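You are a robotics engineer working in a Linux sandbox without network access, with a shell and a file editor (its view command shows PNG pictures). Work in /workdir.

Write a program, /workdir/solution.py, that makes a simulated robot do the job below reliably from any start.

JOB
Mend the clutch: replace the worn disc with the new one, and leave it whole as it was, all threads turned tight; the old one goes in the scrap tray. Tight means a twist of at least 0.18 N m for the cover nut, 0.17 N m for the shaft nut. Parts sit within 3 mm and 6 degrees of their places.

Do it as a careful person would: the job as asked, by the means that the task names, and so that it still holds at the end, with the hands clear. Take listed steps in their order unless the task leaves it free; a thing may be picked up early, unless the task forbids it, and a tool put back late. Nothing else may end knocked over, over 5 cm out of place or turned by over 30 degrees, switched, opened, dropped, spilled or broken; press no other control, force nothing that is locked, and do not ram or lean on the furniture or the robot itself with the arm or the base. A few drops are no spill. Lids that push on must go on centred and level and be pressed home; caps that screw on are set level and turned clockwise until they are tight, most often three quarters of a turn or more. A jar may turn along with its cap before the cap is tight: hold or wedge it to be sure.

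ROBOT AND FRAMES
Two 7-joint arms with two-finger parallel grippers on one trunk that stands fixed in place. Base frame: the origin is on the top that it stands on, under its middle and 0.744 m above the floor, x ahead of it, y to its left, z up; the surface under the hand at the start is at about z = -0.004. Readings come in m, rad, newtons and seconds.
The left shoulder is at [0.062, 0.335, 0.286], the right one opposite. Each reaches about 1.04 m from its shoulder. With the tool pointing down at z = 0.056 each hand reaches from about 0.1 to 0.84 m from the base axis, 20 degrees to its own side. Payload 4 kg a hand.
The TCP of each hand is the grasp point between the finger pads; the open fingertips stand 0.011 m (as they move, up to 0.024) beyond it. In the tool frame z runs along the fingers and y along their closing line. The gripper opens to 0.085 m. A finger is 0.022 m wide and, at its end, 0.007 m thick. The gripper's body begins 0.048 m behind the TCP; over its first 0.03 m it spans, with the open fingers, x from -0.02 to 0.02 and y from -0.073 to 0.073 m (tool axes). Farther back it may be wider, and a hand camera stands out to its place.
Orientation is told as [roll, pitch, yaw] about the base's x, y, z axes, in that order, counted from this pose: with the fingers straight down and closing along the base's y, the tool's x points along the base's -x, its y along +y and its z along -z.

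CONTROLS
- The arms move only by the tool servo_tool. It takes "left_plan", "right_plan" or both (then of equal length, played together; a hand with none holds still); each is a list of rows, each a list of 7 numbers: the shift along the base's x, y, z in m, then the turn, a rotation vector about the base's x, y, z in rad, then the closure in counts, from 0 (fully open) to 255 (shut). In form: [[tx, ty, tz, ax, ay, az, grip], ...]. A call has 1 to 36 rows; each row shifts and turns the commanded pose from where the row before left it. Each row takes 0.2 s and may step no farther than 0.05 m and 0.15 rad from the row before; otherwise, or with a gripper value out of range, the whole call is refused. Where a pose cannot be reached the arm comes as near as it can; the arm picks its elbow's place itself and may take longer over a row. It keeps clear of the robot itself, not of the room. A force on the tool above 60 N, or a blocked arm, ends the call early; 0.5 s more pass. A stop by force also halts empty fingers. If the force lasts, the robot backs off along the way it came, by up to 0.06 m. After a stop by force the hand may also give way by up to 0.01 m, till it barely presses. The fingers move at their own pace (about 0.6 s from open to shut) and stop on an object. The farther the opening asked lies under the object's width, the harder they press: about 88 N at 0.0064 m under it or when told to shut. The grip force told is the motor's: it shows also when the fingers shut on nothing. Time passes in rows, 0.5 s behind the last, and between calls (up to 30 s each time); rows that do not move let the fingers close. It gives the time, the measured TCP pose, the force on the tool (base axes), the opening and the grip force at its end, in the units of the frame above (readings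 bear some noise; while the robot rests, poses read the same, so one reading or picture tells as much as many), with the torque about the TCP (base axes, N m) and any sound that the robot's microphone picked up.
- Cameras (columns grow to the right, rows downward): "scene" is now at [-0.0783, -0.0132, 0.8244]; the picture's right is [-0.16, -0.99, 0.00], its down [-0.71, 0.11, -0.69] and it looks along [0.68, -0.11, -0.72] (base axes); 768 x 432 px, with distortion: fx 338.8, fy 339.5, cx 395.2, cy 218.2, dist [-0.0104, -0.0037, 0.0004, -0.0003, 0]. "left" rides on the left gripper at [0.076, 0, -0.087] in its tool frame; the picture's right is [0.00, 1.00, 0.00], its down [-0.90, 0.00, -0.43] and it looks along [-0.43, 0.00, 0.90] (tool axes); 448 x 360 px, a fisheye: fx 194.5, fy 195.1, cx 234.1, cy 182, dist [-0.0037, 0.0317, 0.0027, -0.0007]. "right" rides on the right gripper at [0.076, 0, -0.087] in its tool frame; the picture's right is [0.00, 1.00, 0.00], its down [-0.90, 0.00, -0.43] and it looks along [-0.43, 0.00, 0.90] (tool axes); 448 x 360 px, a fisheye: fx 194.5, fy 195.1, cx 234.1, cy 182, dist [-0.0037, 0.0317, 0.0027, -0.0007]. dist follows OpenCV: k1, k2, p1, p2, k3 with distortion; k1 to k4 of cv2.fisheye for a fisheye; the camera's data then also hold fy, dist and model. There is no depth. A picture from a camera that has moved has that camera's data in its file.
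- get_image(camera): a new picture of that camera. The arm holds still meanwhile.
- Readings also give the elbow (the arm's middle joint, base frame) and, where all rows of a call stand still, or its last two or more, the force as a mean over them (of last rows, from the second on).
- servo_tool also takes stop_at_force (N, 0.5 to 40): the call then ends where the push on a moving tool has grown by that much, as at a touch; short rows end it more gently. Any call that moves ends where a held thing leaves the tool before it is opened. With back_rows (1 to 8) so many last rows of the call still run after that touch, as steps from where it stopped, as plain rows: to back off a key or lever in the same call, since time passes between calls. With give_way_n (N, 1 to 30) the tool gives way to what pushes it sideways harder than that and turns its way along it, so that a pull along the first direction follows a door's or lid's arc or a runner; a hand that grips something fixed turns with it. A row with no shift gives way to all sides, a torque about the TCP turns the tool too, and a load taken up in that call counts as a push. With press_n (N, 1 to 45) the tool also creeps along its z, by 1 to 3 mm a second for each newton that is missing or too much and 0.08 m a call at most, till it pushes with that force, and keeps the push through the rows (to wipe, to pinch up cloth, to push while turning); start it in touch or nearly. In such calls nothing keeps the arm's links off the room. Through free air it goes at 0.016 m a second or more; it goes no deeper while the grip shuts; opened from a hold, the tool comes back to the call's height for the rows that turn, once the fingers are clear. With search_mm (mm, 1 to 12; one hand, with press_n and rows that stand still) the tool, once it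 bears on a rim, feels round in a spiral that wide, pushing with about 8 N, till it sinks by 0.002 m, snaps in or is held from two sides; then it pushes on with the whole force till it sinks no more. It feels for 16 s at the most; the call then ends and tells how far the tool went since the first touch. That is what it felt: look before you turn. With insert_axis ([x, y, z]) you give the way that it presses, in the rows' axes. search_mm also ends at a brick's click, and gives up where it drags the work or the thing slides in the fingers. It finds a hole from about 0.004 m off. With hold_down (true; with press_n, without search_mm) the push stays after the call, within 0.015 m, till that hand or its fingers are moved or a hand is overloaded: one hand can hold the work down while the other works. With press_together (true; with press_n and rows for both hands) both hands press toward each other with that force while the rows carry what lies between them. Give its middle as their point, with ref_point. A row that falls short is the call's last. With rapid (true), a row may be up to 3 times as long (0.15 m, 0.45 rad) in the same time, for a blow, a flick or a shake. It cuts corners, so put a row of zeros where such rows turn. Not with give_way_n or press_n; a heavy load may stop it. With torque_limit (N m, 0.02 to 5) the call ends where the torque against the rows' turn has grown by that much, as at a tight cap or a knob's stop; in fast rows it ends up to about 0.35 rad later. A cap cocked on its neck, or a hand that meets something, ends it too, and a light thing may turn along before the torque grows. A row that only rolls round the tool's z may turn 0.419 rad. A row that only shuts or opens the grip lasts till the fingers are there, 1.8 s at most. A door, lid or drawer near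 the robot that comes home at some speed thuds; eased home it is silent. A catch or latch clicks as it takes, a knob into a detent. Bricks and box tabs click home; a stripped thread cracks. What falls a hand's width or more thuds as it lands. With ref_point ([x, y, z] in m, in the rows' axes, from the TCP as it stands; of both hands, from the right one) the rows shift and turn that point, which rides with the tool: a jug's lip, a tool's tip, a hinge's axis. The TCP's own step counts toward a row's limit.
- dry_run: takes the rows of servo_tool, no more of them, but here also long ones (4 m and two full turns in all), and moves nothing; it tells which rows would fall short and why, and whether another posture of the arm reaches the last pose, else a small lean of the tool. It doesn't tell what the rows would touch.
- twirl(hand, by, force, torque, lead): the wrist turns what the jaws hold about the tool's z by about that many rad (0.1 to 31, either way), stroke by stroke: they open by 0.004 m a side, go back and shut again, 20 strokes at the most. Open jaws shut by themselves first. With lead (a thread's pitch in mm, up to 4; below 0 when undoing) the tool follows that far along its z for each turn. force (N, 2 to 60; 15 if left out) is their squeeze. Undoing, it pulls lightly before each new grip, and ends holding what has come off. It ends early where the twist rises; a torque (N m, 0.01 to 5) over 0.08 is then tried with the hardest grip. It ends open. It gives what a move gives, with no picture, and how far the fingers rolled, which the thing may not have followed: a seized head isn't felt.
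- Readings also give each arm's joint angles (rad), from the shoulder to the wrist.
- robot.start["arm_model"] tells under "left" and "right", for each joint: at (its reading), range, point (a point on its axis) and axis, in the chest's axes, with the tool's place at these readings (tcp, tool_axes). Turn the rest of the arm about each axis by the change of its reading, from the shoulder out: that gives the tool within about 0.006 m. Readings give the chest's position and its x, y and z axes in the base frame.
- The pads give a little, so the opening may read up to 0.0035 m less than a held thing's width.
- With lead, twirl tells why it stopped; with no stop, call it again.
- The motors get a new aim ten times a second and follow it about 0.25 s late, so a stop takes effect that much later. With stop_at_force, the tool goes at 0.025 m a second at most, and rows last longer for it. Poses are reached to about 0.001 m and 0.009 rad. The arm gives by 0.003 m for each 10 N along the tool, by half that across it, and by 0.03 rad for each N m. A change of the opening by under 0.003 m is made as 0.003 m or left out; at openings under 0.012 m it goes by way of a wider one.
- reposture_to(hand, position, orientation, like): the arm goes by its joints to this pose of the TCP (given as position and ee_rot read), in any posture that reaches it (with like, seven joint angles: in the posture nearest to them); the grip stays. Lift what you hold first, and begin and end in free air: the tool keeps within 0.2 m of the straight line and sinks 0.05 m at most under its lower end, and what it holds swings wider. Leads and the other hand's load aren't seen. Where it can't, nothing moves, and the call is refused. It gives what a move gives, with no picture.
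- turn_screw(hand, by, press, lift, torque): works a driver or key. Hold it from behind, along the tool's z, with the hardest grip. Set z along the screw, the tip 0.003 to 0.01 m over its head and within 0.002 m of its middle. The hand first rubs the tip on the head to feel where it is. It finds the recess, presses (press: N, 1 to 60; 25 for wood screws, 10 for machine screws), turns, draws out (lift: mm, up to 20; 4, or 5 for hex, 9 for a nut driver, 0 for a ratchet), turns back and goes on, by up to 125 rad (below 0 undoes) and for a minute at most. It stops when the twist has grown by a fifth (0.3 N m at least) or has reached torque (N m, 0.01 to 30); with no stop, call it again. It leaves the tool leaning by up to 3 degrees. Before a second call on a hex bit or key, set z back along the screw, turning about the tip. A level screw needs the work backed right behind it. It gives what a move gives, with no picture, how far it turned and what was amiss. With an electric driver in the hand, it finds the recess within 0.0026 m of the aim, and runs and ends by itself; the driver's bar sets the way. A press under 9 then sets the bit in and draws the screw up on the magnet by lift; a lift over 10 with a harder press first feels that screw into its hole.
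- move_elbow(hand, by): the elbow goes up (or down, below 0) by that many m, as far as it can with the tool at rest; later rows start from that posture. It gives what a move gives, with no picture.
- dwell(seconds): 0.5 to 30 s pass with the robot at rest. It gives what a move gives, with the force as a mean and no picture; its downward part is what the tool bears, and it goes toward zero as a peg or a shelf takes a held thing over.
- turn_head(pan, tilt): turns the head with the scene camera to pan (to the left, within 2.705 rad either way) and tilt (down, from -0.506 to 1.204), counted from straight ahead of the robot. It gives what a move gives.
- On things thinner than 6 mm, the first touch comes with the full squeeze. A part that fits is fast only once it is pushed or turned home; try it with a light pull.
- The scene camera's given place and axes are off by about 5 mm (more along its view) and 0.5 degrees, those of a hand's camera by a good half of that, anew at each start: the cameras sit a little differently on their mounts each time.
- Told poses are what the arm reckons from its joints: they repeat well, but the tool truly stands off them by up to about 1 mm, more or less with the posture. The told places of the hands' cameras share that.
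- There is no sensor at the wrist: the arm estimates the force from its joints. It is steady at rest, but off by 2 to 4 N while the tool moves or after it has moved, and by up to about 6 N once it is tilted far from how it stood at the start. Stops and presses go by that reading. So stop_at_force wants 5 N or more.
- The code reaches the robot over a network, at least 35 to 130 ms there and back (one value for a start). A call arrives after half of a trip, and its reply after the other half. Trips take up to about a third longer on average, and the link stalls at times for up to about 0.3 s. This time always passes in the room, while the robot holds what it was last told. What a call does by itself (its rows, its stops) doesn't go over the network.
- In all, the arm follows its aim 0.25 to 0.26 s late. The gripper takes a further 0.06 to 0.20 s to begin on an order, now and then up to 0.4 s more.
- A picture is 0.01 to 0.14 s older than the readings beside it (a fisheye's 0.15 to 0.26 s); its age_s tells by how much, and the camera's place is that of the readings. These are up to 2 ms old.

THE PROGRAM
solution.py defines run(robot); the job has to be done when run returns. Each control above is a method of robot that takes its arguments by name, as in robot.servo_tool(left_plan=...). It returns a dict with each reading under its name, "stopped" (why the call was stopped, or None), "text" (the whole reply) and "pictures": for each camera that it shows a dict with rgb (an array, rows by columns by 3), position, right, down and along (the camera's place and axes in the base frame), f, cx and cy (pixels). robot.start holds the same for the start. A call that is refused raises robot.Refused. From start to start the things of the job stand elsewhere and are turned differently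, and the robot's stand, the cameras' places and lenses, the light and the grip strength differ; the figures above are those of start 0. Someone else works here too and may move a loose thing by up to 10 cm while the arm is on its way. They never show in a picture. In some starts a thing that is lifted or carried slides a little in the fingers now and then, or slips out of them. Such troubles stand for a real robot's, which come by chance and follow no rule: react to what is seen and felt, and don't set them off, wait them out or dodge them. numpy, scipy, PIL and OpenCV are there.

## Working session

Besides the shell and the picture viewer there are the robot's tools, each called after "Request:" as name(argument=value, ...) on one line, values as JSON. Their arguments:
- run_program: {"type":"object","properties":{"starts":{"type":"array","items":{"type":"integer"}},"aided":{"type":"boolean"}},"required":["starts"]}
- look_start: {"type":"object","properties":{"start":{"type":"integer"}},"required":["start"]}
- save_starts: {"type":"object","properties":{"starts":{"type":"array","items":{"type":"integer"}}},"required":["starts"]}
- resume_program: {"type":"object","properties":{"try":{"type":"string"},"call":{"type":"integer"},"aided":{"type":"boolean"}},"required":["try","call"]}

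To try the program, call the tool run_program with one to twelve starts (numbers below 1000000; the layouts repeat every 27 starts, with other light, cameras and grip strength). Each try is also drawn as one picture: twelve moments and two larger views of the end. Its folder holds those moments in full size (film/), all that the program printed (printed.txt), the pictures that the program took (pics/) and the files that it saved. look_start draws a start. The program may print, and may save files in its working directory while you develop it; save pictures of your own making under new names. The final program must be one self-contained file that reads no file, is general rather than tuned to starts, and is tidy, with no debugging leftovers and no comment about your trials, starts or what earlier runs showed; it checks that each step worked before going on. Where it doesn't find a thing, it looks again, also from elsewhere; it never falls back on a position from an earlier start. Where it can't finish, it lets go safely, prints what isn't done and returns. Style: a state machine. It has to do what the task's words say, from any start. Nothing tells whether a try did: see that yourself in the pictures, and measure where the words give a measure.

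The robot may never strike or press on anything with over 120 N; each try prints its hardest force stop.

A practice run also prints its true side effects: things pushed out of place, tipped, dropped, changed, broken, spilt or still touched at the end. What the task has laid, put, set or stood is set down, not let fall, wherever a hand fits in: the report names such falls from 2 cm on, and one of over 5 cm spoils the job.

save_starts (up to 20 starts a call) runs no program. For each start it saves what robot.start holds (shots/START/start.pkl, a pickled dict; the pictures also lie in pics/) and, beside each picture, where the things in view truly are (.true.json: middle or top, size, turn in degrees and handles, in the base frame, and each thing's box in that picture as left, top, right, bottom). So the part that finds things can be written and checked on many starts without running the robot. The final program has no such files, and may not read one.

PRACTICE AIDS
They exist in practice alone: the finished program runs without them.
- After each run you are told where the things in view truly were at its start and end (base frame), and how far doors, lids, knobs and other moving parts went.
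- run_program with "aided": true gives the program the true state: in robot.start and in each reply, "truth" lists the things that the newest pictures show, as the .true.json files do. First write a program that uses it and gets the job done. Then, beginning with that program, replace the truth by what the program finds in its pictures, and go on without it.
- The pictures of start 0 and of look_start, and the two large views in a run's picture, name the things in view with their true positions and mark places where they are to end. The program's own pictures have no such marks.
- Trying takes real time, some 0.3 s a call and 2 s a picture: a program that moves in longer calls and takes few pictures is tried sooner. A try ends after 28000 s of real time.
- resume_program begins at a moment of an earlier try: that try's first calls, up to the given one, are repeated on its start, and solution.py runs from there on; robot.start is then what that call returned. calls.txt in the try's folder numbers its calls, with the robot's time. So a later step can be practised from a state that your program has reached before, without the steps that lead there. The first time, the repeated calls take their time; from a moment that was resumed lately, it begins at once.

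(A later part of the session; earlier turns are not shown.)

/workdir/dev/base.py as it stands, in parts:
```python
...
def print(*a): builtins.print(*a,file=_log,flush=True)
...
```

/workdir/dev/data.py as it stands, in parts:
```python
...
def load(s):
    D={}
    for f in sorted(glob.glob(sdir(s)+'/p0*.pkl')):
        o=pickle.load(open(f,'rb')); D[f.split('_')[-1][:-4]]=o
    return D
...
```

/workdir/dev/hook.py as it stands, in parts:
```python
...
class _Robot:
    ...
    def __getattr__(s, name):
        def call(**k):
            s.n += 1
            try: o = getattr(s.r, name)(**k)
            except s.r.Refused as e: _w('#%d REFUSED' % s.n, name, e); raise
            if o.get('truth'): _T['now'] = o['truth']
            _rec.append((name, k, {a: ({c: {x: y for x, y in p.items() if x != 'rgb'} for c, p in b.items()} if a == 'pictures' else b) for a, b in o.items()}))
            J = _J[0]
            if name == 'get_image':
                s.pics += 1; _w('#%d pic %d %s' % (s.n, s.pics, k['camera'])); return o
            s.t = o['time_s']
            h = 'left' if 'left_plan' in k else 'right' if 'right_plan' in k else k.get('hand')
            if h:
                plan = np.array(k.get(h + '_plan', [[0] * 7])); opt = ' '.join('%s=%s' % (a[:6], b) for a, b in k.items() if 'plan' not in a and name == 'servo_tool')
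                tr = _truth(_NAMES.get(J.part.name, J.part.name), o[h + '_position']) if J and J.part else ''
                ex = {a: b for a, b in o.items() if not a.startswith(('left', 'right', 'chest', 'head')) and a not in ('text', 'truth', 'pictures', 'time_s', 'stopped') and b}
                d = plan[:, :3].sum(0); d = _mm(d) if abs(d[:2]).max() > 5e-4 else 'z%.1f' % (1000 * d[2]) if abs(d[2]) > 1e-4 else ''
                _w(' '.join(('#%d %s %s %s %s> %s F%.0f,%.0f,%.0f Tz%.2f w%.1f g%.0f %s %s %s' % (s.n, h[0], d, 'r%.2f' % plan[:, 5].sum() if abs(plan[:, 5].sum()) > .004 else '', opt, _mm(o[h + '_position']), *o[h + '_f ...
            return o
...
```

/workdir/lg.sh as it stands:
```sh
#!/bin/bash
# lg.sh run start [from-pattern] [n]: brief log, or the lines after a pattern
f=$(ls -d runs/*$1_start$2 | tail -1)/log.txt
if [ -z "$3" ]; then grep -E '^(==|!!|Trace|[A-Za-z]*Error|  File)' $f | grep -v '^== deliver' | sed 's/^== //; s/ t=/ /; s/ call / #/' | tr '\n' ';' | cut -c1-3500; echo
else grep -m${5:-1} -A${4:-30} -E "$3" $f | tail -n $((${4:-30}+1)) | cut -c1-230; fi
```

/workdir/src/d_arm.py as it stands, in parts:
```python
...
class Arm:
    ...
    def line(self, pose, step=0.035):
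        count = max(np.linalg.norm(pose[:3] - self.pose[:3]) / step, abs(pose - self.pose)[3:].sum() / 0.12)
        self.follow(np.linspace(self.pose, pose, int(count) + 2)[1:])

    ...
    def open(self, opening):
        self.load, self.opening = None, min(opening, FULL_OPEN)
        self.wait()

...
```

```bash
cd /workdir && sed -i "s/if not a.startswith(('left', 'right', 'chest', 'head'))/if not a.startswith(('left', 'right', 'chest', 'head', 'stopped'))/" dev/hook.py && sed -i "s/| cut -c1-230; fi/| sed \"s\/{'stopped.*\/\/\" | cut -c1-200; fi/" lg.sh; for s in 0 7 9; do grep -E '^== (take_off|pick_up|fit)|seen_in_hand|ear_holes' runs/015_start$s/log.txt | sed 's/ t=.*//; s/  .. seen_in_hand//' | tr '\n' ' ' | sed 's/== /\n/g' ; done
```

```text
take_off shaft nut  [-3.7 -0.3 32.0] offset [0.5 0.5 32.0] 
take_off pulley  [1.5 0.3 23.6] offset [0.7 0.2 23.6] 
take_off spacer  [0.7 0.0 26.6] offset [0.1 -0.1 26.6] 
take_off cover nut  [-4.1 -0.3 43.3] offset [0.5 -0.3 43.3] 
take_off cover nut  [-4.0 -0.1 42.2] offset [-0.6 -0.5 42.1] 
take_off cover  [0.6 0.3 59.8] offset [-0.3 0.6 59.8] 
take_off spring  [-15.7 -1.8 23.8] offset [-5.6 -0.1 28.9] 
take_off worn disc  [-7.7 0.4 34.2] offset [-8.1 0.1 34.0] 
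pick_up new disc  [-9.6 0.0 33.3] offset [-9.1 -0.1 33.5] 
fit new disc 
pick_up new disc  [-8.2 -0.5 32.9] offset [-8.5 0.9 32.7] 
fit new disc  [-7.9 -0.4 33.0] offset [-8.2 -0.0 32.9] 
pick_up spring  [-5.4 0.4 28.7] offset [-5.6 0.3 28.5] 
fit spring  [-4.8 0.4 29.0] offset [-5.4 0.0 28.7] 
pick_up cover  [0.4 0.4 59.9] offset [0.1 0.3 59.9] 
fit cover 
take_off shaft nut  [-1.9 0.3 33.4] offset [0.2 0.2 33.4] 
take_off pulley  [0.5 0.0 22.9] offset [0.1 0.5 22.9] 
take_off spacer  [1.5 0.2 25.0] offset [0.8 0.0 25.0] 
take_off cover nut  [-4.4 -0.2 41.8] offset [0.2 -0.6 41.8] 
take_off cover nut  [-4.7 0.2 44.5] offset [0.2 -1.4 44.5] 
take_off cover  [1.0 -0.4 62.2] offset [-0.1 0.2 62.2] 
take_off spring  [-2.5 0.3 30.1] offset [-5.3 -0.1 28.7] 
take_off worn disc  [-8.9 0.9 33.8] offset [-8.6 -0.2 33.9] 
pick_up new disc  [-9.2 -0.0 34.1] offset [-9.2 -0.4 34.1] 
fit new disc  [-9.4 -0.1 34.0] offset [-9.2 -0.0 34.1] 
pick_up spring  [-5.6 0.4 29.2] offset [-5.8 0.2 29.1] 
fit spring  [-4.0 -0.0 30.0] offset [-5.6 0.0 29.2] 
pick_up spring  [-4.9 0.1 29.4] offset [-5.7 -0.2 28.9] 
fit spring  [-3.9 0.1 29.9] offset [-4.9 0.0 29.4] 
pick_up spring  [-5.3 0.2 29.2] offset [-5.3 -0.5 29.2] 
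fit spring  [-4.2 0.1 29.8] offset [-5.3 0.0 29.2] 
pick_up spring 
take_off shaft nut  [-2.5 0.1 30.9] offset [-0.4 0.4 30.9] 
take_off pulley  [-0.3 0.0 24.0] offset [0.2 -0.1 24.0] 
take_off spacer  [0.2 -0.0 25.4] offset [-0.1 -0.3 25.4] 
take_off cover nut  [-3.2 -0.1 43.9] offset [-0.0 0.1 43.9] 
take_off cover nut  [-4.5 0.3 43.7] offset [0.5 0.3 43.7] 
take_off cover  [0.2 -0.2 60.2] offset [0.2 0.5 60.2] 
take_off spring  [-6.6 -2.4 27.9] offset [-6.1 -0.3 28.2] 
take_off worn disc  [-8.2 -0.0 33.1] offset [-7.9 0.1 33.2] 
pick_up new disc  [-6.7 1.7 33.5] offset [-6.2 0.1 33.7] 
pick_up new disc  [-8.9 -0.3 34.1] offset [-8.7 -0.4 34.2] 
fit new disc  [-8.4 -0.4 34.3] offset [-8.9 -0.0 34.1] 
pick_up spring  [-6.1 -0.3 29.6] offset [-5.8 0.2 29.7] 
fit spring  [-5.5 -1.0 29.9] offset [-6.1 -0.0 29.6] 
pick_up cover  [0.8 -0.2 59.1] offset [0.8 -0.1 59.1] 
fit cover  [0.7 -0.0 59.1] offset [0.8 -0.1 59.1]   .. find_ear_holes -0.58 deg off 
pick_up cover nut  [0.0 0.0 35.1] offset [0.0 0.0 35.1] 
fit cover nut  [-1.0 0.2 35.1] offset [0.0 0.0 35.1] 
pick_up cover nut  [1.3 -0.2 34.9] offset [1.3 -0.1 34.9] 
fit cover nut  [1.3 -0.4 34.9] offset [1.3 -0.1 34.9] 
```

```bash
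cd /workdir && ./lg.sh 015 9 '== fit cover t' 22; ./lg.sh 015 9 '== fit cover nut' 60 2
```

```text
== fit cover t=856 call 476
#477 r [-27.2 3.6 177.0] > [729.1 -423.2 247.2] F-1,-2,-1 Tz-0.07 w41.1 g45 T[729 -424 188] y82 t0
#478 r [-52.1 175.6 0.0] r0.15 > [677.0 -247.4 248.2] F-1,-2,-2 Tz-0.15 w41.1 g46 T[677 -248 189] y91 t0
#479 r z-50.0 > [676.4 -247.6 196.9] F-1,-1,-0 Tz-0.02 w41.1 g46 T[677 -248 138] y91 t0
#480 r > [676.6 -247.8 197.5] F-1,-1,-1 Tz-0.02 w41.1 g46 T[677 -248 139] y91 t0
#481 pic 37 right
  .. seen_in_hand [0.7 -0.0 59.1] offset [0.8 -0.1 59.1]
  .. find_ear_holes -0.58 deg off
#482 r [-0.8 -0.1 -10.8] r0.01 > [676.0 -248.3 186.0] F-1,-1,-1 Tz-0.01 w41.1 g46 T[676 -249 127] y91 t0
#483 r z1.5 r0.00 > [677.0 -248.9 188.2] F-2,-1,-2 Tz-0.09 w41.1 g46 T[678 -249 129] y92 t1
#484 r [-0.6 0.3 -0.7] r-0.00 > [676.1 -247.7 187.3] F-1,-2,-2 Tz-0.12 w41.1 g46 T[676 -248 128] y91 t0
#485 r z-98.1 stop_a=7.0> [676.4 -248.5 95.8] F-1,-1,1 Tz-0.19 w41.1 g46 T[677 -249 37] y91 t0 stopped in row 20: TOUCH 
#486 r > [676.6 -248.6 96.0] F-1,-0,2 Tz-0.19 w53.6 g0
#487 r z30.0 > [676.3 -247.9 126.3] F-1,-2,-0 Tz-0.17 w53.6 g0
#488 r z72.5 > [675.7 -247.2 198.5] F-1,-1,1 Tz0.01 w53.6 g0
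== pick_up cover nut t=873 call 488
  .. route ('right', 0.0, None)
#489 r > [675.8 -248.7 198.7] F-2,-0,2 Tz0.03 w85.1 g0 T[617 -389 -8] y32 t0
#490 r [0.9 -361.2 0.0] r-0.72 > [677.2 -609.4 198.1] F-1,-1,0 Tz-0.09 w85.1 g0 T[677 -610 -8] y-142 t0
#491 r z-117.1 > [676.8 -608.9 80.6] F-1,-1,2 Tz0.07 w85.1 g0
#492 r > [676.9 -609.0 81.4] F-1,-2,2 Tz0.06 w85.1 g0
#493 pic 38 right
  .. match_rings [675.3 -607.9 -8.7] 1.20
== fit cover nut t=940 call 539
#540 r z127.0 > [674.8 -607.6 173.1] F-1,-0,-0 Tz-0.05 w24.1 g45 T[675 -609 139] y-141 t0
#541 r [3.3 284.6 0.0] r0.70 > [678.6 -323.0 172.8] F-0,-2,-0 Tz0.02 w24.1 g45 T[679 -324 139] y-101 t0
#542 r > [678.5 -323.4 172.5] F-0,-2,-0 Tz0.02 w24.1 g45 T[679 -324 138] y-101 t0
#543 pic 43 right
  .. seen_in_hand [1.3 -0.4 34.9] offset [1.3 -0.1 34.9]
#544 r [-1.3 -0.1 -79.9] > [677.5 -323.2 92.9] F-2,-1,1 Tz0.07 w24.1 g46 T[678 -324 59] y-101 t0
#545 r z0.4 > [677.2 -323.7 92.8] F-2,-1,0 Tz0.16 w24.1 g46
#546 r [0.8 0.1 0.5] r0.01 > [678.2 -323.9 93.8] F-2,-2,0 Tz0.03 w24.1 g45 T[679 -325 59] y-100 t0
#547 r z-22.0 stop_a=7.0> [678.1 -323.4 84.1] F-1,-1,2 Tz0.10 w24.1 g45 T[679 -324 50] y-100 t0 stopped in row 4: TOUCH 
  .. roll_range [-2.9  2.9]
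#548 r r2.90 > [678.7 -323.6 84.7] F-2,-1,1 Tz-0.78 w24.1 g47 T[679 -324 50] y-98 t0
#549 r z-6.8 stop_a=7.0> [678.7 -323.6 84.7] F-2,-1,1 Tz-0.38 w24.1 g46 stopped in row 2: TOUCH 
#550 r z-1.5 > [678.7 -323.6 84.7] F-3,-1,4 Tz-0.56 w24.1 g46
#551 r z-0.9 r-5.80 > [678.4 -323.7 83.0] F-3,0,4 Tz-0.16 w24.1 g46 T[679 -324 49] y-69 t0
#552 r z3.7 > [678.4 -323.7 83.1] F-1,-0,-3 Tz-0.12 w24.1 g46
#553 r z-3.0 > [678.5 -323.7 83.0] F-4,1,2 Tz-0.13 w24.1 g46
== tighten cover nut t=962 call 553
  .. roll_range [-2.9  2.9]
#554 r > [678.6 -323.8 82.1] F-1,-1,1 Tz-0.12 w34.0 g0
#555 r r5.80 > [678.3 -323.4 82.0] F-1,-1,1 Tz-0.21 w34.0 g0
#556 r [1.3 0.1 -4.2] > [679.6 -323.6 78.0] F-2,-1,3 Tz-0.20 w34.0 g0
#557 r > [679.6 -323.7 78.2] F-1,-2,3 Tz-0.17 w23.7 g26
#558 r z-0.9 r-5.80 torque=0.5> [679.5 -323.6 76.7] F-3,-2,1 Tz0.03 w23.7 g26 T[679 -324 48] y-42 t0
#559 r > [679.6 -323.7 76.9] F-2,-1,1 Tz0.03 w33.7 g0
#560 r > [679.4 -323.7 76.7] F-2,-2,1 Tz0.04 w33.7 g0
#561 r r5.80 > [679.5 -323.8 76.2] F-1,-1,0 Tz-0.14 w33.7 g0
#562 r z0.9 > [679.8 -323.5 77.2] F-2,-1,0 Tz-0.19 w33.7 g0
#563 r > [679.7 -323.7 77.2] F-2,-1,0 Tz-0.19 w24.1 g26 T[679 -324 48] y-41 t0
#564 r z-0.9 r-5.80 torque=0.5> [679.8 -323.7 76.1] F-4,-1,1 Tz-0.21 w24.1 g25 T[679 -324 47] y-14 t0
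#565 r > [679.9 -323.8 76.1] F-2,-1,1 Tz-0.21 w33.7 g0
#566 r > [679.8 -323.8 76.1] F-2,-1,1 Tz-0.21 w33.7 g0
#567 r r5.80 > [679.3 -324.2 75.8] F-1,-2,1 Tz-0.01 w33.7 g0
#568 r z0.9 > [679.5 -323.7 76.8] F-1,-2,2 Tz0.00 w33.7 g0
#569 r > [679.5 -323.9 76.7] F-1,-2,1 Tz0.00 w24.4 g31
#570 r z-0.9 r-5.80 torque=0.5> [679.4 -323.4 75.4] F-2,-2,1 Tz-0.09 w24.4 g31 T[679 -324 46] y14 t0
#571 r > [679.5 -323.4 75.5] F-1,-2,1 Tz-0.04 w34.0 g0
#572 r > [679.4 -323.5 75.4] F-1,-2,1 Tz-0.04 w34.0 g0
#573 r r5.80 > [679.8 -324.1 74.9] F-1,-0,0 Tz-0.11 w34.0 g0
#574 r z0.9 > [679.5 -323.8 76.1] F-1,-1,0 Tz-0.14 w34.0 g0
#575 r > [679.6 -323.9 76.2] F-1,-2,0 Tz-0.14 w24.1 g27
#576 r z-0.9 r-5.80 torque=0.5> [679.4 -323.8 75.0] F-2,-2,1 Tz-0.08 w24.1 g27 T[679 -324 46] y42 t0
#577 r > [679.5 -323.7 75.1] F-2,-1,-0 Tz-0.05 w33.7 g0
#578 r > [679.4 -323.8 74.9] F-2,-1,-0 Tz-0.05 w33.7 g0
#579 r r5.80 > [679.5 -323.8 74.6] F-2,-1,1 Tz-0.13 w33.7 g0
#580 r z0.9 > [679.7 -323.8 75.6] F-2,-1,0 Tz-0.18 w33.7 g0
#581 r > [679.6 -324.1 75.8] F-2,-1,1 Tz-0.18 w24.1 g26
#582 r z-0.9 r-5.80 torque=0.5> [679.9 -323.4 74.3] F-2,-2,2 Tz-0.18 w24.1 g25 T[679 -324 45] y69 t0
#583 r > [680.0 -323.3 74.5] F-1,-2,1 Tz-0.22 w34.0 g0 T[679 -324 45] y70 t0
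#584 r > [679.9 -323.4 74.2] F-1,-2,1 Tz-0.22 w34.0 g0
#585 r r5.80 > [679.7 -323.6 73.8] F-1,-1,2 Tz-0.09 w34.0 g0
#586 r z0.9 > [679.2 -323.2 74.9] F-1,-0,1 Tz-0.12 w34.0 g0
#587 r > [679.2 -323.6 75.1] F-1,-1,1 Tz-0.13 w24.1 g26 T[679 -324 45] y69 t0
#588 r z-0.9 r-5.80 torque=0.5> [679.4 -323.6 73.8] F-4,-2,1 Tz0.06 w24.1 g26 T[679 -324 44] y97 t0
#589 r > [679.5 -323.6 74.0] F-3,-1,1 Tz0.06 w34.0 g0
#590 r > [679.4 -323.6 73.8] F-3,-1,1 Tz0.06 w34.0 g0
#591 r r5.80 > [679.6 -324.4 73.6] F-2,-1,1 Tz-0.07 w34.0 g0
#592 r z0.9 > [679.9 -323.8 74.9] F-2,-1,2 Tz-0.09 w34.0 g0
#593 r > [679.9 -323.9 74.9] F-2,-1,2 Tz-0.09 w24.4 g27
#594 r z-0.9 r-5.80 torque=0.5> [680.4 -323.6 74.3] F-1,-2,2 Tz-0.30 w24.1 g27 T[679 -324 43] y-72 t0 stopped in row 9: the torque grew by the amount asked 
#595 r > [680.0 -324.0 73.8] F-1,-1,1 Tz-0.04 w34.0 g0
```

```bash
cd /workdir && grep -A400 '^#594' runs/015_start9/log.txt | grep -A1 'torque=' | grep -v '^--' | sed -E 's/\[[-0-9. ]+\] F[-0-9,]+//; s/torque=0.5>//; s/T\[[-0-9 ]+\]//; s/stopped in row/STOP/; s/: the torque.*//' | paste - - | cut -c1-120 | head -40; grep -A22 '^== fit spring' runs/015_start7/log.txt | sed "s/{'stopped.*//" | cut -c1-150 | tail -23
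```

```text
#594 r z-0.9 r-5.80   Tz-0.30 w24.1 g27  y-72 t0 STOP 9	#595 r >  Tz-0.04 w34.0 g0
#600 r z-0.9 r-5.80   Tz-0.53 w24.4 g28  y-77 t0 STOP 2	#601 r >  Tz-0.16 w33.3 g0
#606 r z-0.9 r-5.80   Tz-0.57 w24.1 g45  y-85 t0 STOP 2	#607 r >  Tz-0.04 w33.7 g0
#612 r z-0.9 r-5.80   Tz-0.35 w24.1 g46  y-104 t0 STOP 2	#613 r >  Tz-0.10 w34.0 g0
#618 r z-0.9 r-5.80   Tz-0.16 w24.1 g43  y-106 t0 STOP 2	#619 r >  Tz0.11 w33.7 g0
#624 r z-0.9 r-5.80   Tz-0.31 w24.1 g43 STOP 2	#625 r >  Tz-0.04 w33.7 g0
#630 r z-0.9 r-5.80   Tz-0.71 w24.1 g46  y-99 t0 STOP 2	#631 r >  Tz-0.08 w34.0 g0
#636 r z-0.9 r-5.80   Tz-0.70 w24.1 g45 STOP 2	#637 r >  Tz-0.15 w33.7 g0
#642 r z-0.9 r-5.80   Tz-0.64 w24.1 g45  y-90 t0 STOP 2	#643 r >  Tz-0.21 w33.7 g0
#648 r z-0.9 r-5.80   Tz-0.57 w24.1 g45  y-91 t0 STOP 2	#649 r >  Tz-0.04 w33.7 g0
#654 r z-0.9 r-5.80   Tz-0.47 w24.1 g45  y-92 t0 STOP 2	#655 r >  Tz-0.14 w33.7 g0
#660 r z-0.9 r-5.80   Tz-0.66 w24.1 g44  y-90 t0 STOP 2	#661 r >  Tz-0.17 w33.7 g0
#666 r z-0.9 r-5.80   Tz-0.17 w24.1 g46 STOP 1	#667 r >  Tz0.00 w33.7 g0
#672 r z-0.9 r-5.80   Tz-0.48 w24.1 g46  y-105 t0 STOP 3	#673 r >  Tz-0.02 w34.0 g0
#678 r z-0.9 r-5.80   Tz-0.49 w24.1 g44  y-108 t0 STOP 4	#679 r >  Tz-0.11 w33.7 g0  y-107 t0
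#684 r z-0.9 r-5.80   Tz-0.60 w24.1 g47  y-97 t0 STOP 1	#685 r >  Tz-0.04 w34.0 g0  y-96 t0
#690 r z-0.9 r-5.80   Tz-0.52 w24.1 g45  y-92 t0 STOP 2	#691 r >  Tz-0.06 w33.7 g0
#696 r z-0.9 r-5.80   Tz-0.37 w24.1 g44  y-90 t0 STOP 2	#697 r >  Tz-0.02 w33.7 g0  y-89 t0
#711 r z-0.9 r-5.80   Tz0.31 w24.4 g27  y-94 t0	#712 r >  Tz0.05 w34.0 g0
#717 r r-0.35   Tz0.20 w24.4 g26  y-95 t0	#718 r >  Tz-0.11 w32.9 g0
#723 r r-0.35   Tz-0.26 w24.1 g45  y-94 t0 STOP 3	#724 r >  Tz-0.06 w33.7 g0
#729 r r-0.35   Tz-0.48 w24.1 g45  y-92 t0 STOP 2	#730 r >  Tz-0.13 w34.0 g0
#735 r z-0.9 r-5.80   Tz-0.31 w24.1 g45  y-90 t0 STOP 1	#736 r >  Tz0.08 w33.7 g0
#741 r z-0.9 r-5.80   Tz0.20 w24.4 g26  y-94 t0	#742 r >  Tz0.02 w32.9 g0
#747 r r-0.35   Tz0.28 w24.4 g26  y-95 t0	#748 r >  Tz0.01 w32.9 g0
#753 r r-0.35   Tz-0.41 w24.1 g46  y-93 t0 STOP 2	#754 r >  Tz0.01 w34.0 g0  y-92 t0
#759 r r-0.35   Tz-0.39 w24.1 g45  y-90 t0 STOP 2	#760 r >  Tz-0.07 w33.7 g0
#765 r z-0.9 r-5.80   Tz-0.38 w24.1 g45 STOP 1	#766 r >  Tz0.03 w33.7 g0
#771 r z-0.9 r-5.80   Tz-0.54 w24.1 g45  y-91 t0 STOP 2	#772 r >  Tz-0.12 w33.7 g0
#777 r z-0.9 r-5.80   Tz-0.57 w24.1 g45  y-90 t0 STOP 2	#778 r >  Tz-0.12 w33.7 g0
#783 r z-0.9 r-5.80   Tz-0.38 w24.1 g45  y-92 t0 STOP 2	#784 r >  Tz0.04 w33.7 g0  y-91 t0
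#789 r z-0.9 r-5.80   Tz-0.37 w24.1 g44 STOP 2	#790 r >  Tz0.01 w33.7 g0
#795 r z-0.9 r-5.80   Tz-0.57 w24.1 g46  y-99 t0 STOP 4	#796 r >  Tz-0.04 w33.7 g0
#801 r z-0.9 r-5.80   Tz-0.72 w24.1 g44  y-100 t0 STOP 2	#802 r >  Tz-0.21 w33.7 g0
#807 r z-0.9 r-5.80   Tz-0.50 w24.1 g44  y-91 t0 STOP 1	#808 r >  Tz-0.04 w33.7 g0
#813 r z-0.9 r-5.80   Tz-0.58 w24.1 g46  y-90 t0 STOP 2	#814 r >  Tz-0.07 w33.7 g0
#819 r z-0.9 r-5.80   Tz-0.47 w24.1 g44  y-91 t0 STOP 2	#820 r >  Tz-0.05 w33.7 g0
#825 r z-0.9 r-5.80   Tz-0.65 w24.1 g45  y-90 t0 STOP 2	#826 r >  Tz-0.11 w33.7 g0
#831 r z-0.9 r-5.80   Tz-0.65 w24.1 g46  y-91 t0 STOP 2	#832 r >  Tz-0.17 w33.7 g0
#837 r z-0.9 r-5.80   Tz-0.69 w24.1 g45 STOP 2	#838 r >  Tz-0.15 w33.7 g0
== fit spring t=952 call 580
#581 l z286.1 > [110.4 139.4 332.7] F2,0,-2 Tz-0.08 w25.5 g61 T[103 140 304] y43 t0
#582 l [187.3 34.5 0.0] r3.85 > [297.0 173.5 333.3] F0,-0,1 Tz0.40 w25.5 g61 T[302 179 305] y-97 t0
#583 l z-150.0 > [296.8 173.3 182.3] F-0,0,1 Tz0.22 w25.5 g61 T[302 179 154] y-97 t0
#584 l > [297.0 173.2 182.6] F-0,0,1 Tz0.22 w25.5 g60 T[302 178 155] y-97 t0
#585 pic 38 left
  .. seen_in_hand [-4.2 0.1 29.8] offset [-5.3 0.0 29.2]
!! the spring has slid in the fingers: taking it anew
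== retake spring t=963 call 585
  .. parking_spot ('spring', '[103.1 139.1]')
== park spring t=963 call 585
#586 l z150.0 > [297.6 173.3 333.0] F-0,0,0 Tz0.14 w25.5 g61 T[303 179 305] y-97 t0
#587 l [-186.2 -34.0 0.0] r-3.84 > [111.4 139.1 332.8] F1,0,-3 Tz0.06 w25.5 g61 T[104 139 305] y43 t0
#588 l z-251.1 > [110.8 139.7 81.3] F2,-0,-2 Tz0.11 w25.5 g61 T[104 140 53] y43 t0
#589 l z-27.0 > [111.4 139.3 53.3] F1,1,-1 Tz0.09 w25.5 g62 T[104 140 25] y43 t0
#590 l z-40.0 stop_a=6> [111.4 139.1 26.3] F-1,1,-1 Tz0.05 w25.5 g61 T[104 139 -2] y43 t0 stopped in row 8: TOUCH 
#591 l > [111.3 139.1 26.3] F-1,0,-1 Tz0.04 w40.5 g0
#592 l z30.0 > [111.4 139.6 56.2] F1,-0,-2 Tz-0.10 w40.5 g0
#593 l > [111.2 139.7 56.0] F0,-0,-3 Tz-0.10 w40.5 g0
== pick_up spring t=980 call 593
  .. route ('left', 0.47, None)
#594 l > [111.2 139.7 55.9] F1,-0,-3 Tz-0.13 w85.1 g0
#595 l z24.8 > [110.9 139.6 81.8] F2,0,-2 Tz-0.02 w85.1 g0
```

```bash
cd /workdir && ./lg.sh 015 9 '== take_off cover nut' 85 | grep -vE 'r-5.80|^#[0-9]+ r > ' | cut -c1-130
```

```text
== take_off cover nut t=290 call 165
#167 r [-3.9 1.4 151.6] > [712.7 -567.0 197.7] F-0,-1,-1 Tz-0.09 w34.8 g0
#168 r [-38.3 393.6 0.0] r-1.15 > [674.9 -173.6 197.4] F-1,-1,-0 Tz0.01 w34.8 g0 T[675 -174 44] y-144 t0
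#169 r z-25.0 > [675.7 -173.7 173.1] F-0,-1,-0 Tz-0.02 w34.8 g0
#170 r z-82.0 > [675.2 -174.1 90.5] F-1,-2,1 Tz-0.17 w34.8 g0
#171 r [-0.2 0.8 0.7] > [674.8 -172.8 91.2] F-1,-1,1 Tz-0.14 w34.8 g0
#172 r [0.2 -0.5 -0.0] > [675.0 -173.0 91.4] F-1,-1,1 Tz-0.14 w34.8 g0
#173 r z-13.9 stop_a=7.0> [675.3 -173.6 77.1] F0,-0,2 Tz-0.09 w34.8 g0
#175 r r-1.57 > [674.6 -173.5 77.6] F-1,-1,-0 Tz0.07 w34.8 g0
#178 r r1.57 > [674.8 -173.8 76.7] F-1,0,1 Tz-0.04 w34.8 g0
  .. centre_on [674.9 -173.6 77.3] from [675.0 -173.3 77.3]
  .. roll_range [-2.9  2.9]
#180 r z0.5 r2.90 > [674.8 -173.9 77.1] F-1,-4,1 Tz-0.08 w24.4 g45 T[675 -174 44] y22 t0
#181 r z2.4 > [674.8 -173.9 77.1] F1,-2,-3 Tz-0.06 w24.4 g46
#182 r z-3.0 > [674.8 -173.9 77.1] F-1,-2,1 Tz-0.06 w24.4 g46
#185 r z0.6 > [674.9 -173.2 78.4] F0,-1,0 Tz-0.11 w33.7 g0
#187 r z0.9 r5.80 > [674.8 -173.7 79.5] F-1,0,-0 Tz-0.03 w24.1 g46 T[675 -174 45] y-6 t0
#188 r z3.9 > [674.8 -173.7 79.5] F2,1,-7 Tz-0.01 w24.1 g45 T[675 -174 45] y-7 t0
#189 r z-3.0 > [674.8 -173.8 79.5] F-0,0,-3 Tz-0.02 w24.1 g46
#192 r z-0.9 > [674.9 -173.9 79.5] F0,-1,1 Tz-0.03 w34.0 g0
#194 r z0.9 r5.80 > [674.5 -173.8 80.7] F-3,-1,0 Tz-0.03 w24.1 g45 T[675 -174 46] y-34 t0
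#195 r z4.1 > [674.5 -173.8 80.7] F-2,-0,-8 Tz0.01 w24.1 g46
#196 r z-3.0 > [674.6 -173.7 80.7] F-4,-0,-5 Tz0.01 w24.1 g46
#199 r z-1.1 > [674.9 -173.4 80.8] F-1,-1,2 Tz-0.03 w34.0 g0
#201 r z0.9 r5.80 > [675.0 -173.7 82.1] F0,0,-2 Tz-0.05 w24.1 g45 T[675 -174 47] y-62 t0
#202 r z4.6 > [675.0 -173.7 82.1] F3,1,-9 Tz-0.06 w24.1 g46
#203 r z-3.0 > [675.0 -173.7 82.1] F1,0,-5 Tz-0.05 w24.1 g46
#206 r z-1.6 > [675.0 -173.8 82.9] F-1,-1,-0 Tz-0.15 w33.7 g0
#208 r z0.9 r5.80 > [675.0 -173.7 84.2] F-1,-1,1 Tz-0.05 w24.4 g45 T[675 -174 48] y-89 t0
#209 r z5.8 > [675.0 -173.7 84.2] F2,0,-9 Tz-0.06 w24.4 g45 T[675 -174 48] y-90 t0
#210 r z-3.0 > [675.0 -173.7 84.2] F1,-0,-6 Tz-0.05 w24.4 g46
#213 r z-2.8 > [675.0 -173.4 84.0] F-1,-2,1 Tz0.07 w33.3 g0
#215 r z0.9 r5.80 > [675.2 -173.7 85.6] F0,-0,0 Tz-0.24 w24.1 g46 T[675 -174 48] y-117 t0
#216 r z6.3 > [675.2 -173.7 85.6] F3,0,-9 Tz-0.24 w24.1 g45
#217 r z-3.0 > [675.2 -173.7 85.6] F1,-0,-8 Tz-0.21 w24.1 g46 T[675 -174 49] y-117 t0
#220 r z-3.3 > [674.8 -173.5 85.1] F-1,-2,2 Tz0.04 w33.7 g0
#222 r z0.9 r5.80 > [674.5 -173.9 86.7] F-4,-1,0 Tz-0.04 w24.1 g45 T[675 -174 49] y-144 t0
#223 r z6.4 > [674.4 -174.0 86.7] F2,1,-11 Tz0.00 w24.1 g46
#224 r z-3.0 > [674.4 -174.0 86.7] F-0,0,-10 Tz-0.03 w24.1 g46
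#227 r z-3.4 > [675.3 -173.5 86.9] F-0,-2,1 Tz0.04 w33.7 g0
#229 r z0.9 r5.80 > [675.6 -173.6 88.9] F-1,-2,0 Tz0.05 w24.1 g46 T[675 -174 51] y-171 t0
#230 r z7.7 > [674.9 -173.7 96.2] F1,-1,-1 Tz-0.04 w24.1 g45 T[674 -174 58] y-172 t0
#232 pic 21 right
  .. seen_in_hand [-3.2 -0.1 43.9] offset [-0.0 0.1 43.9]
#233 r z7.4 stop_a=25> [674.9 -174.0 103.6] F0,-1,-0 Tz-0.20 w24.1 g46 T[674 -174 65] y-172 t0
== deliver cover nut t=440 call 233
== park cover nut t=440 call 233
#234 r z100.0 > [674.9 -173.6 203.2] F-1,-1,0 Tz-0.05 w24.1 g45 T[674 -174 165] y-171 t0
#235 r [-57.8 -214.7 0.0] r-2.73 > [617.2 -389.4 203.8] F-0,0,-0 Tz-0.04 w24.1 g45 T[617 -390 165] y32 t0
#236 r z-118.1 > [618.1 -387.9 85.3] F-1,-1,0 Tz-0.12 w24.1 g46 T[618 -388 47] y32 t0
#237 r z-27.0 > [617.8 -388.2 58.8] F-1,-1,-0 Tz-0.16 w24.1 g46 T[618 -389 20] y32 t0
#238 r z-40.0 stop_a=6> [617.1 -388.7 30.3] F-1,-2,1 Tz-0.03 w24.1 g46 T[617 -389 -8] y32 t0 stopped in row 8: TOUCH 
#240 r z30.0 > [617.4 -388.8 60.3] F-0,-2,0 Tz-0.01 w38.9 g0
== take_off cover nut t=454 call 241
#243 r z112.8 > [617.3 -388.4 173.3] F0,-1,0 Tz0.06 w34.8 g0
#244 r [62.3 65.1 0.0] r-0.41 > [679.7 -323.0 173.9] F-1,0,0 Tz-0.11 w34.8 g0 T[679 -324 43] y92 t0
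```

```bash
cd /workdir && cat > /tmp/drift.py <<'E'
import pickle,numpy as np,cv2,sys
st,rec=pickle.load(open('runs/015_start9/rec.pkl','rb'))
aim=None; out=[]
for i,(n,k,o) in enumerate(rec[:560]):
    if n=='reposture_to' and k['hand']=='right': aim=np.array(k['position'])
    if n!='servo_tool' or 'right_plan' not in k or aim is None: continue
    P=np.array(k['right_plan']); aim=aim+P[:,:3].sum(0); p=np.array(o['right_position'])
    if o['stopped']: aim[2]=p[2]
    out.append((i+1,*(1000*(p-aim)),abs(P[:,5]).max()>.2,o['right_finger_force']>5,bool(o['stopped'])))
out=np.array(out); im=np.full((750,1600,3),255,'uint8')
for a in range(3):
    y0=125+250*a
    for v in range(-4,7): cv2.line(im,(0,y0-v*20),(1600,y0-v*20),(0,0,0) if v==0 else (225,225,225))
    for r in out:
        c=(0,0,255) if r[4] else (0,160,0) if r[6] else (255,0,0) if r[5] else (0,0,0)
        cv2.circle(im,(int((r[0]-28)*3),int(y0-r[1+a]*20)),2,c,-1)
for i in range(50,560,50): cv2.putText(im,str(i),((i-28)*3,745),0,.4,(0,0,0))
cv2.imwrite('v/a.png',im)
print(rec[183][2]['text'][:900])
E
python3 /tmp/drift.py
```

```text
time_s: 324.9
left_position: [0.2153, 0.7261, 0.4197]
left_ee_rot: [0.002, 0.3, -1.948]
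left_force: [0.6, 0.4, 0.8]
left_torque: [0.02, 0.14, -0.08]
left_opening: 0.0851
left_finger_force: 0.1
left_joint angles: [-0.798, 0.038, 0.431, 1.506, -0.028, 1.3, 0.035]
left_elbow: [0.069, 0.347, 0.7059]
right_position: [0.6751, -0.173, 0.078]
right_ee_rot: [-0.004, 0.002, 0.503]
right_force: [-0.1, -0.1, 0.6]
right_torque: [0.14, 0.05, -0.08]
right_opening: 0.0337
right_finger_force: 0.0
right_joint angles: [0.627, 1.133, 0.997, 1.049, -0.888, 1.353, -2.428]
right_elbow: [0.3748, -0.1121, 0.4602]
right joints allow a turn about the tool's z of: [0.698, -6.283]
chest position: [-0.0001, 0.0002, 0.2857]
chest axes: [[1.0, 0.0, 0.0], [0.0, 1.0, 0.0], [0.0, 0.0, 1.0]]
head pan, tilt: [0.002, 1.152]
```

View /workdir/v/a.png

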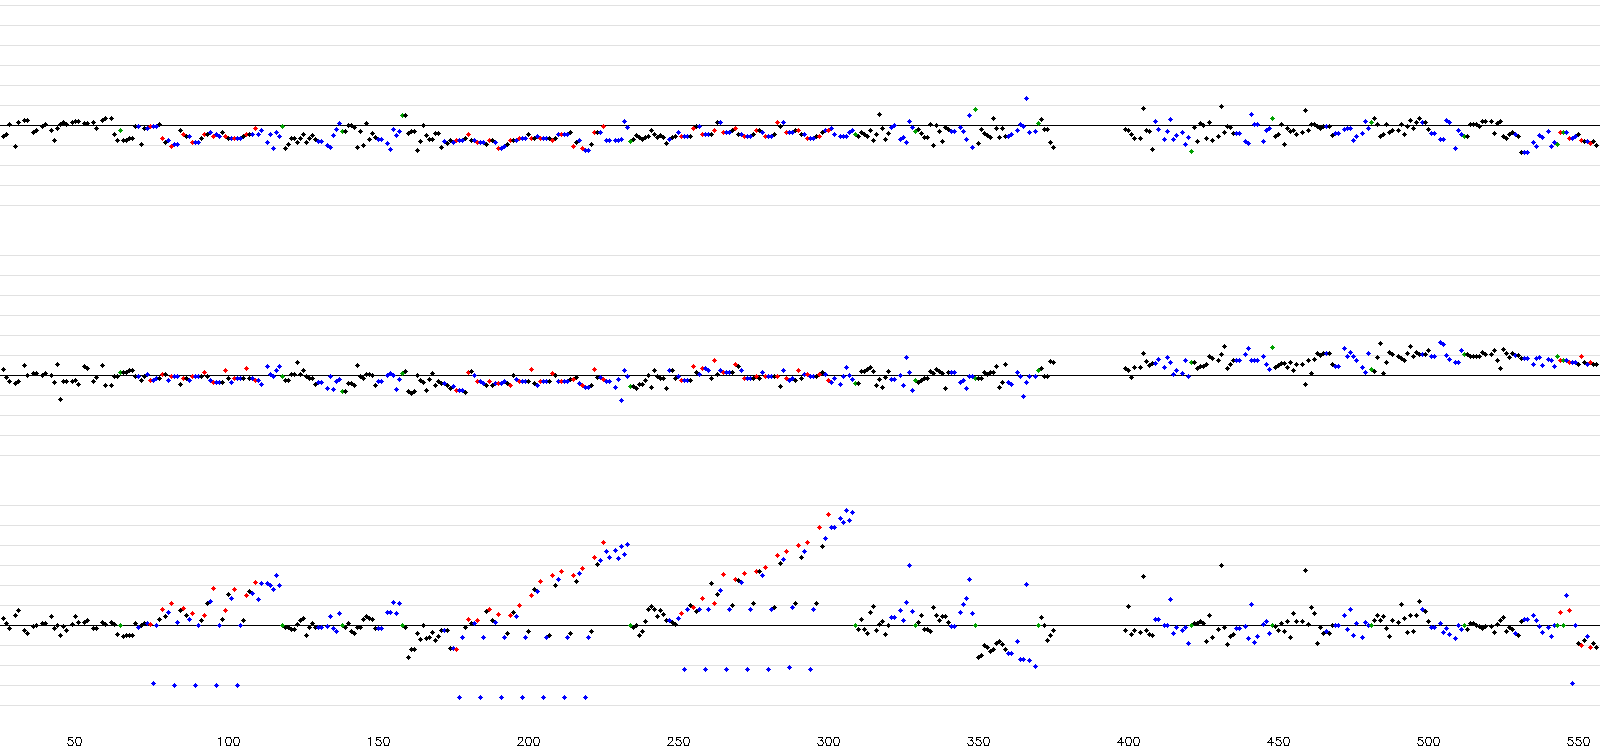

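```bash
cd /workdir && cat > slide.py <<'E'
"""in-hand motion of held parts, from truth"""
import pickle,numpy as np,sys,glob
from scipy.spatial.transform import Rotation as R
N=('shaft nut','belt pulley','spacer collar','cover nut','clutch cover','clutch spring','worn disc','new disc')
for f in sorted(sum([glob.glob(f'runs/{a}*/rec.pkl') for a in sys.argv[1:]],[])):
    st,rec=pickle.load(open(f,'rb')); last=None; ev=[]
    for i,(n,k,o) in enumerate(rec):
        if n!='servo_tool': continue
        h='left' if 'left_plan' in k else 'right'; p=np.array(o[h+'_position'])
        ts=[t for t in o.get('truth',[]) if t['name'] in N and 'centre' in t]
        if 'left the tool' in (o['stopped'] or ''):
            t=[t for t in ts if last and t['name']==last[0]]; t=min(t,key=lambda t:np.linalg.norm(t['centre']-p)) if t else None
            ev.append('#%d DROP %s from z%.2f'%(i+1,last and last[0],p[2])+(' -> d%s foot %.3f tilt %s'%(np.round(1000*(t['centre']-p)[:2]),t['foot_top_z'][0],t['tilt']) if t else ''))
        if o[h+'_finger_force']<5 or not ts: last=None; continue
        t=min(ts,key=lambda t:np.linalg.norm(np.array([*t['centre'][:2],t['foot_top_z'][1]])-p))
        Q=R.from_euler('xyz',o[h+'_ee_rot']).as_matrix()@np.diag([-1,1,-1.]); q=Q.T@(t['centre']-p)
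        if last and last[0]==t['name'] and (np.linalg.norm(q-last[1])>.0018 or abs(t['tilt']-last[2])>2): ev.append('#%d %s d%s tilt %s->%s'%(i+1,t['name'],np.round(1000*(q-last[1]),1),last[2],t['tilt']))
        last=(t['name'],q,t['tilt'])
    print(f.split('/')[1],'; '.join(ev))
E
python3 slide.py 015; ./lg.sh 015 7 '== pick_up spring' 14 4
```

```text
015_start0 #78 shaft nut d[-0.7 -1.6 -0.4] tilt 0->0; #235 cover nut d[ 1.   1.3 -0.8] tilt 0->0; #255 cover nut d[-1.1 -2.2 -0. ] tilt 0->0; #384 DROP new disc from z0.16 -> d[8. 6.] foot -0.004 tilt 0; #472 DROP clutch cover from z0.23 -> d[6. 4.] foot -0.004 tilt 0
015_start7 #228 cover nut d[-0.3 -1.6 -0.7] tilt 0->0; #242 cover nut d[-0.1 -1.7 -0.6] tilt 0->0
015_start9 #269 cover nut d[-0.6 -0.3  1.7] tilt 0->0; #594 cover nut d[-2.2  1.1  0.4] tilt 0->0; #888 cover nut d[-1.6  0.9 -0.9] tilt 0->0; #1017 cover nut d[-2.  -0.2 -0.5] tilt 0->0; #1205 cover nut d[-2.   0.2 -0. ] tilt 0->0; #1664 cover nut d[-1.8 -0.3 -0.6] tilt 0->0; #1670 cover nut d[-2.2  0.9 -0.9] tilt 0->0
== pick_up spring t=980 call 593
  .. route ('left', 0.47, None)
#594 l > [111.2 139.7 55.9] F1,-0,-3 Tz-0.13 w85.1 g0
#595 l z24.8 > [110.9 139.6 81.8] F2,0,-2 Tz-0.02 w85.1 g0
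#596 l > [111.1 139.5 81.3] F2,-0,-2 Tz-0.04 w85.1 g0
#597 l > [111.1 139.5 81.3] F2,0,-3 Tz-0.03 w85.1 g0
#598 pic 39 left
  .. match_rings [105.0 138.8 -2.3] 0.67
  .. match_rings [105.0 138.8 -2.3] 0.67
!! pick_up spring: it is not where it was
== recover spring t=984 call 598
#599 l > [111.1 139.5 81.3] F2,0,-2 Tz-0.02 w38.5 g0
#600 l z30.0 > [110.9 139.0 111.2] F2,-0,-4 Tz-0.13 w38.5 g0
#601 l > [110.9 139.0 110.8] F2,-0,-3 Tz-0.12 w38.5 g0
== search spring t=987 call 601
```

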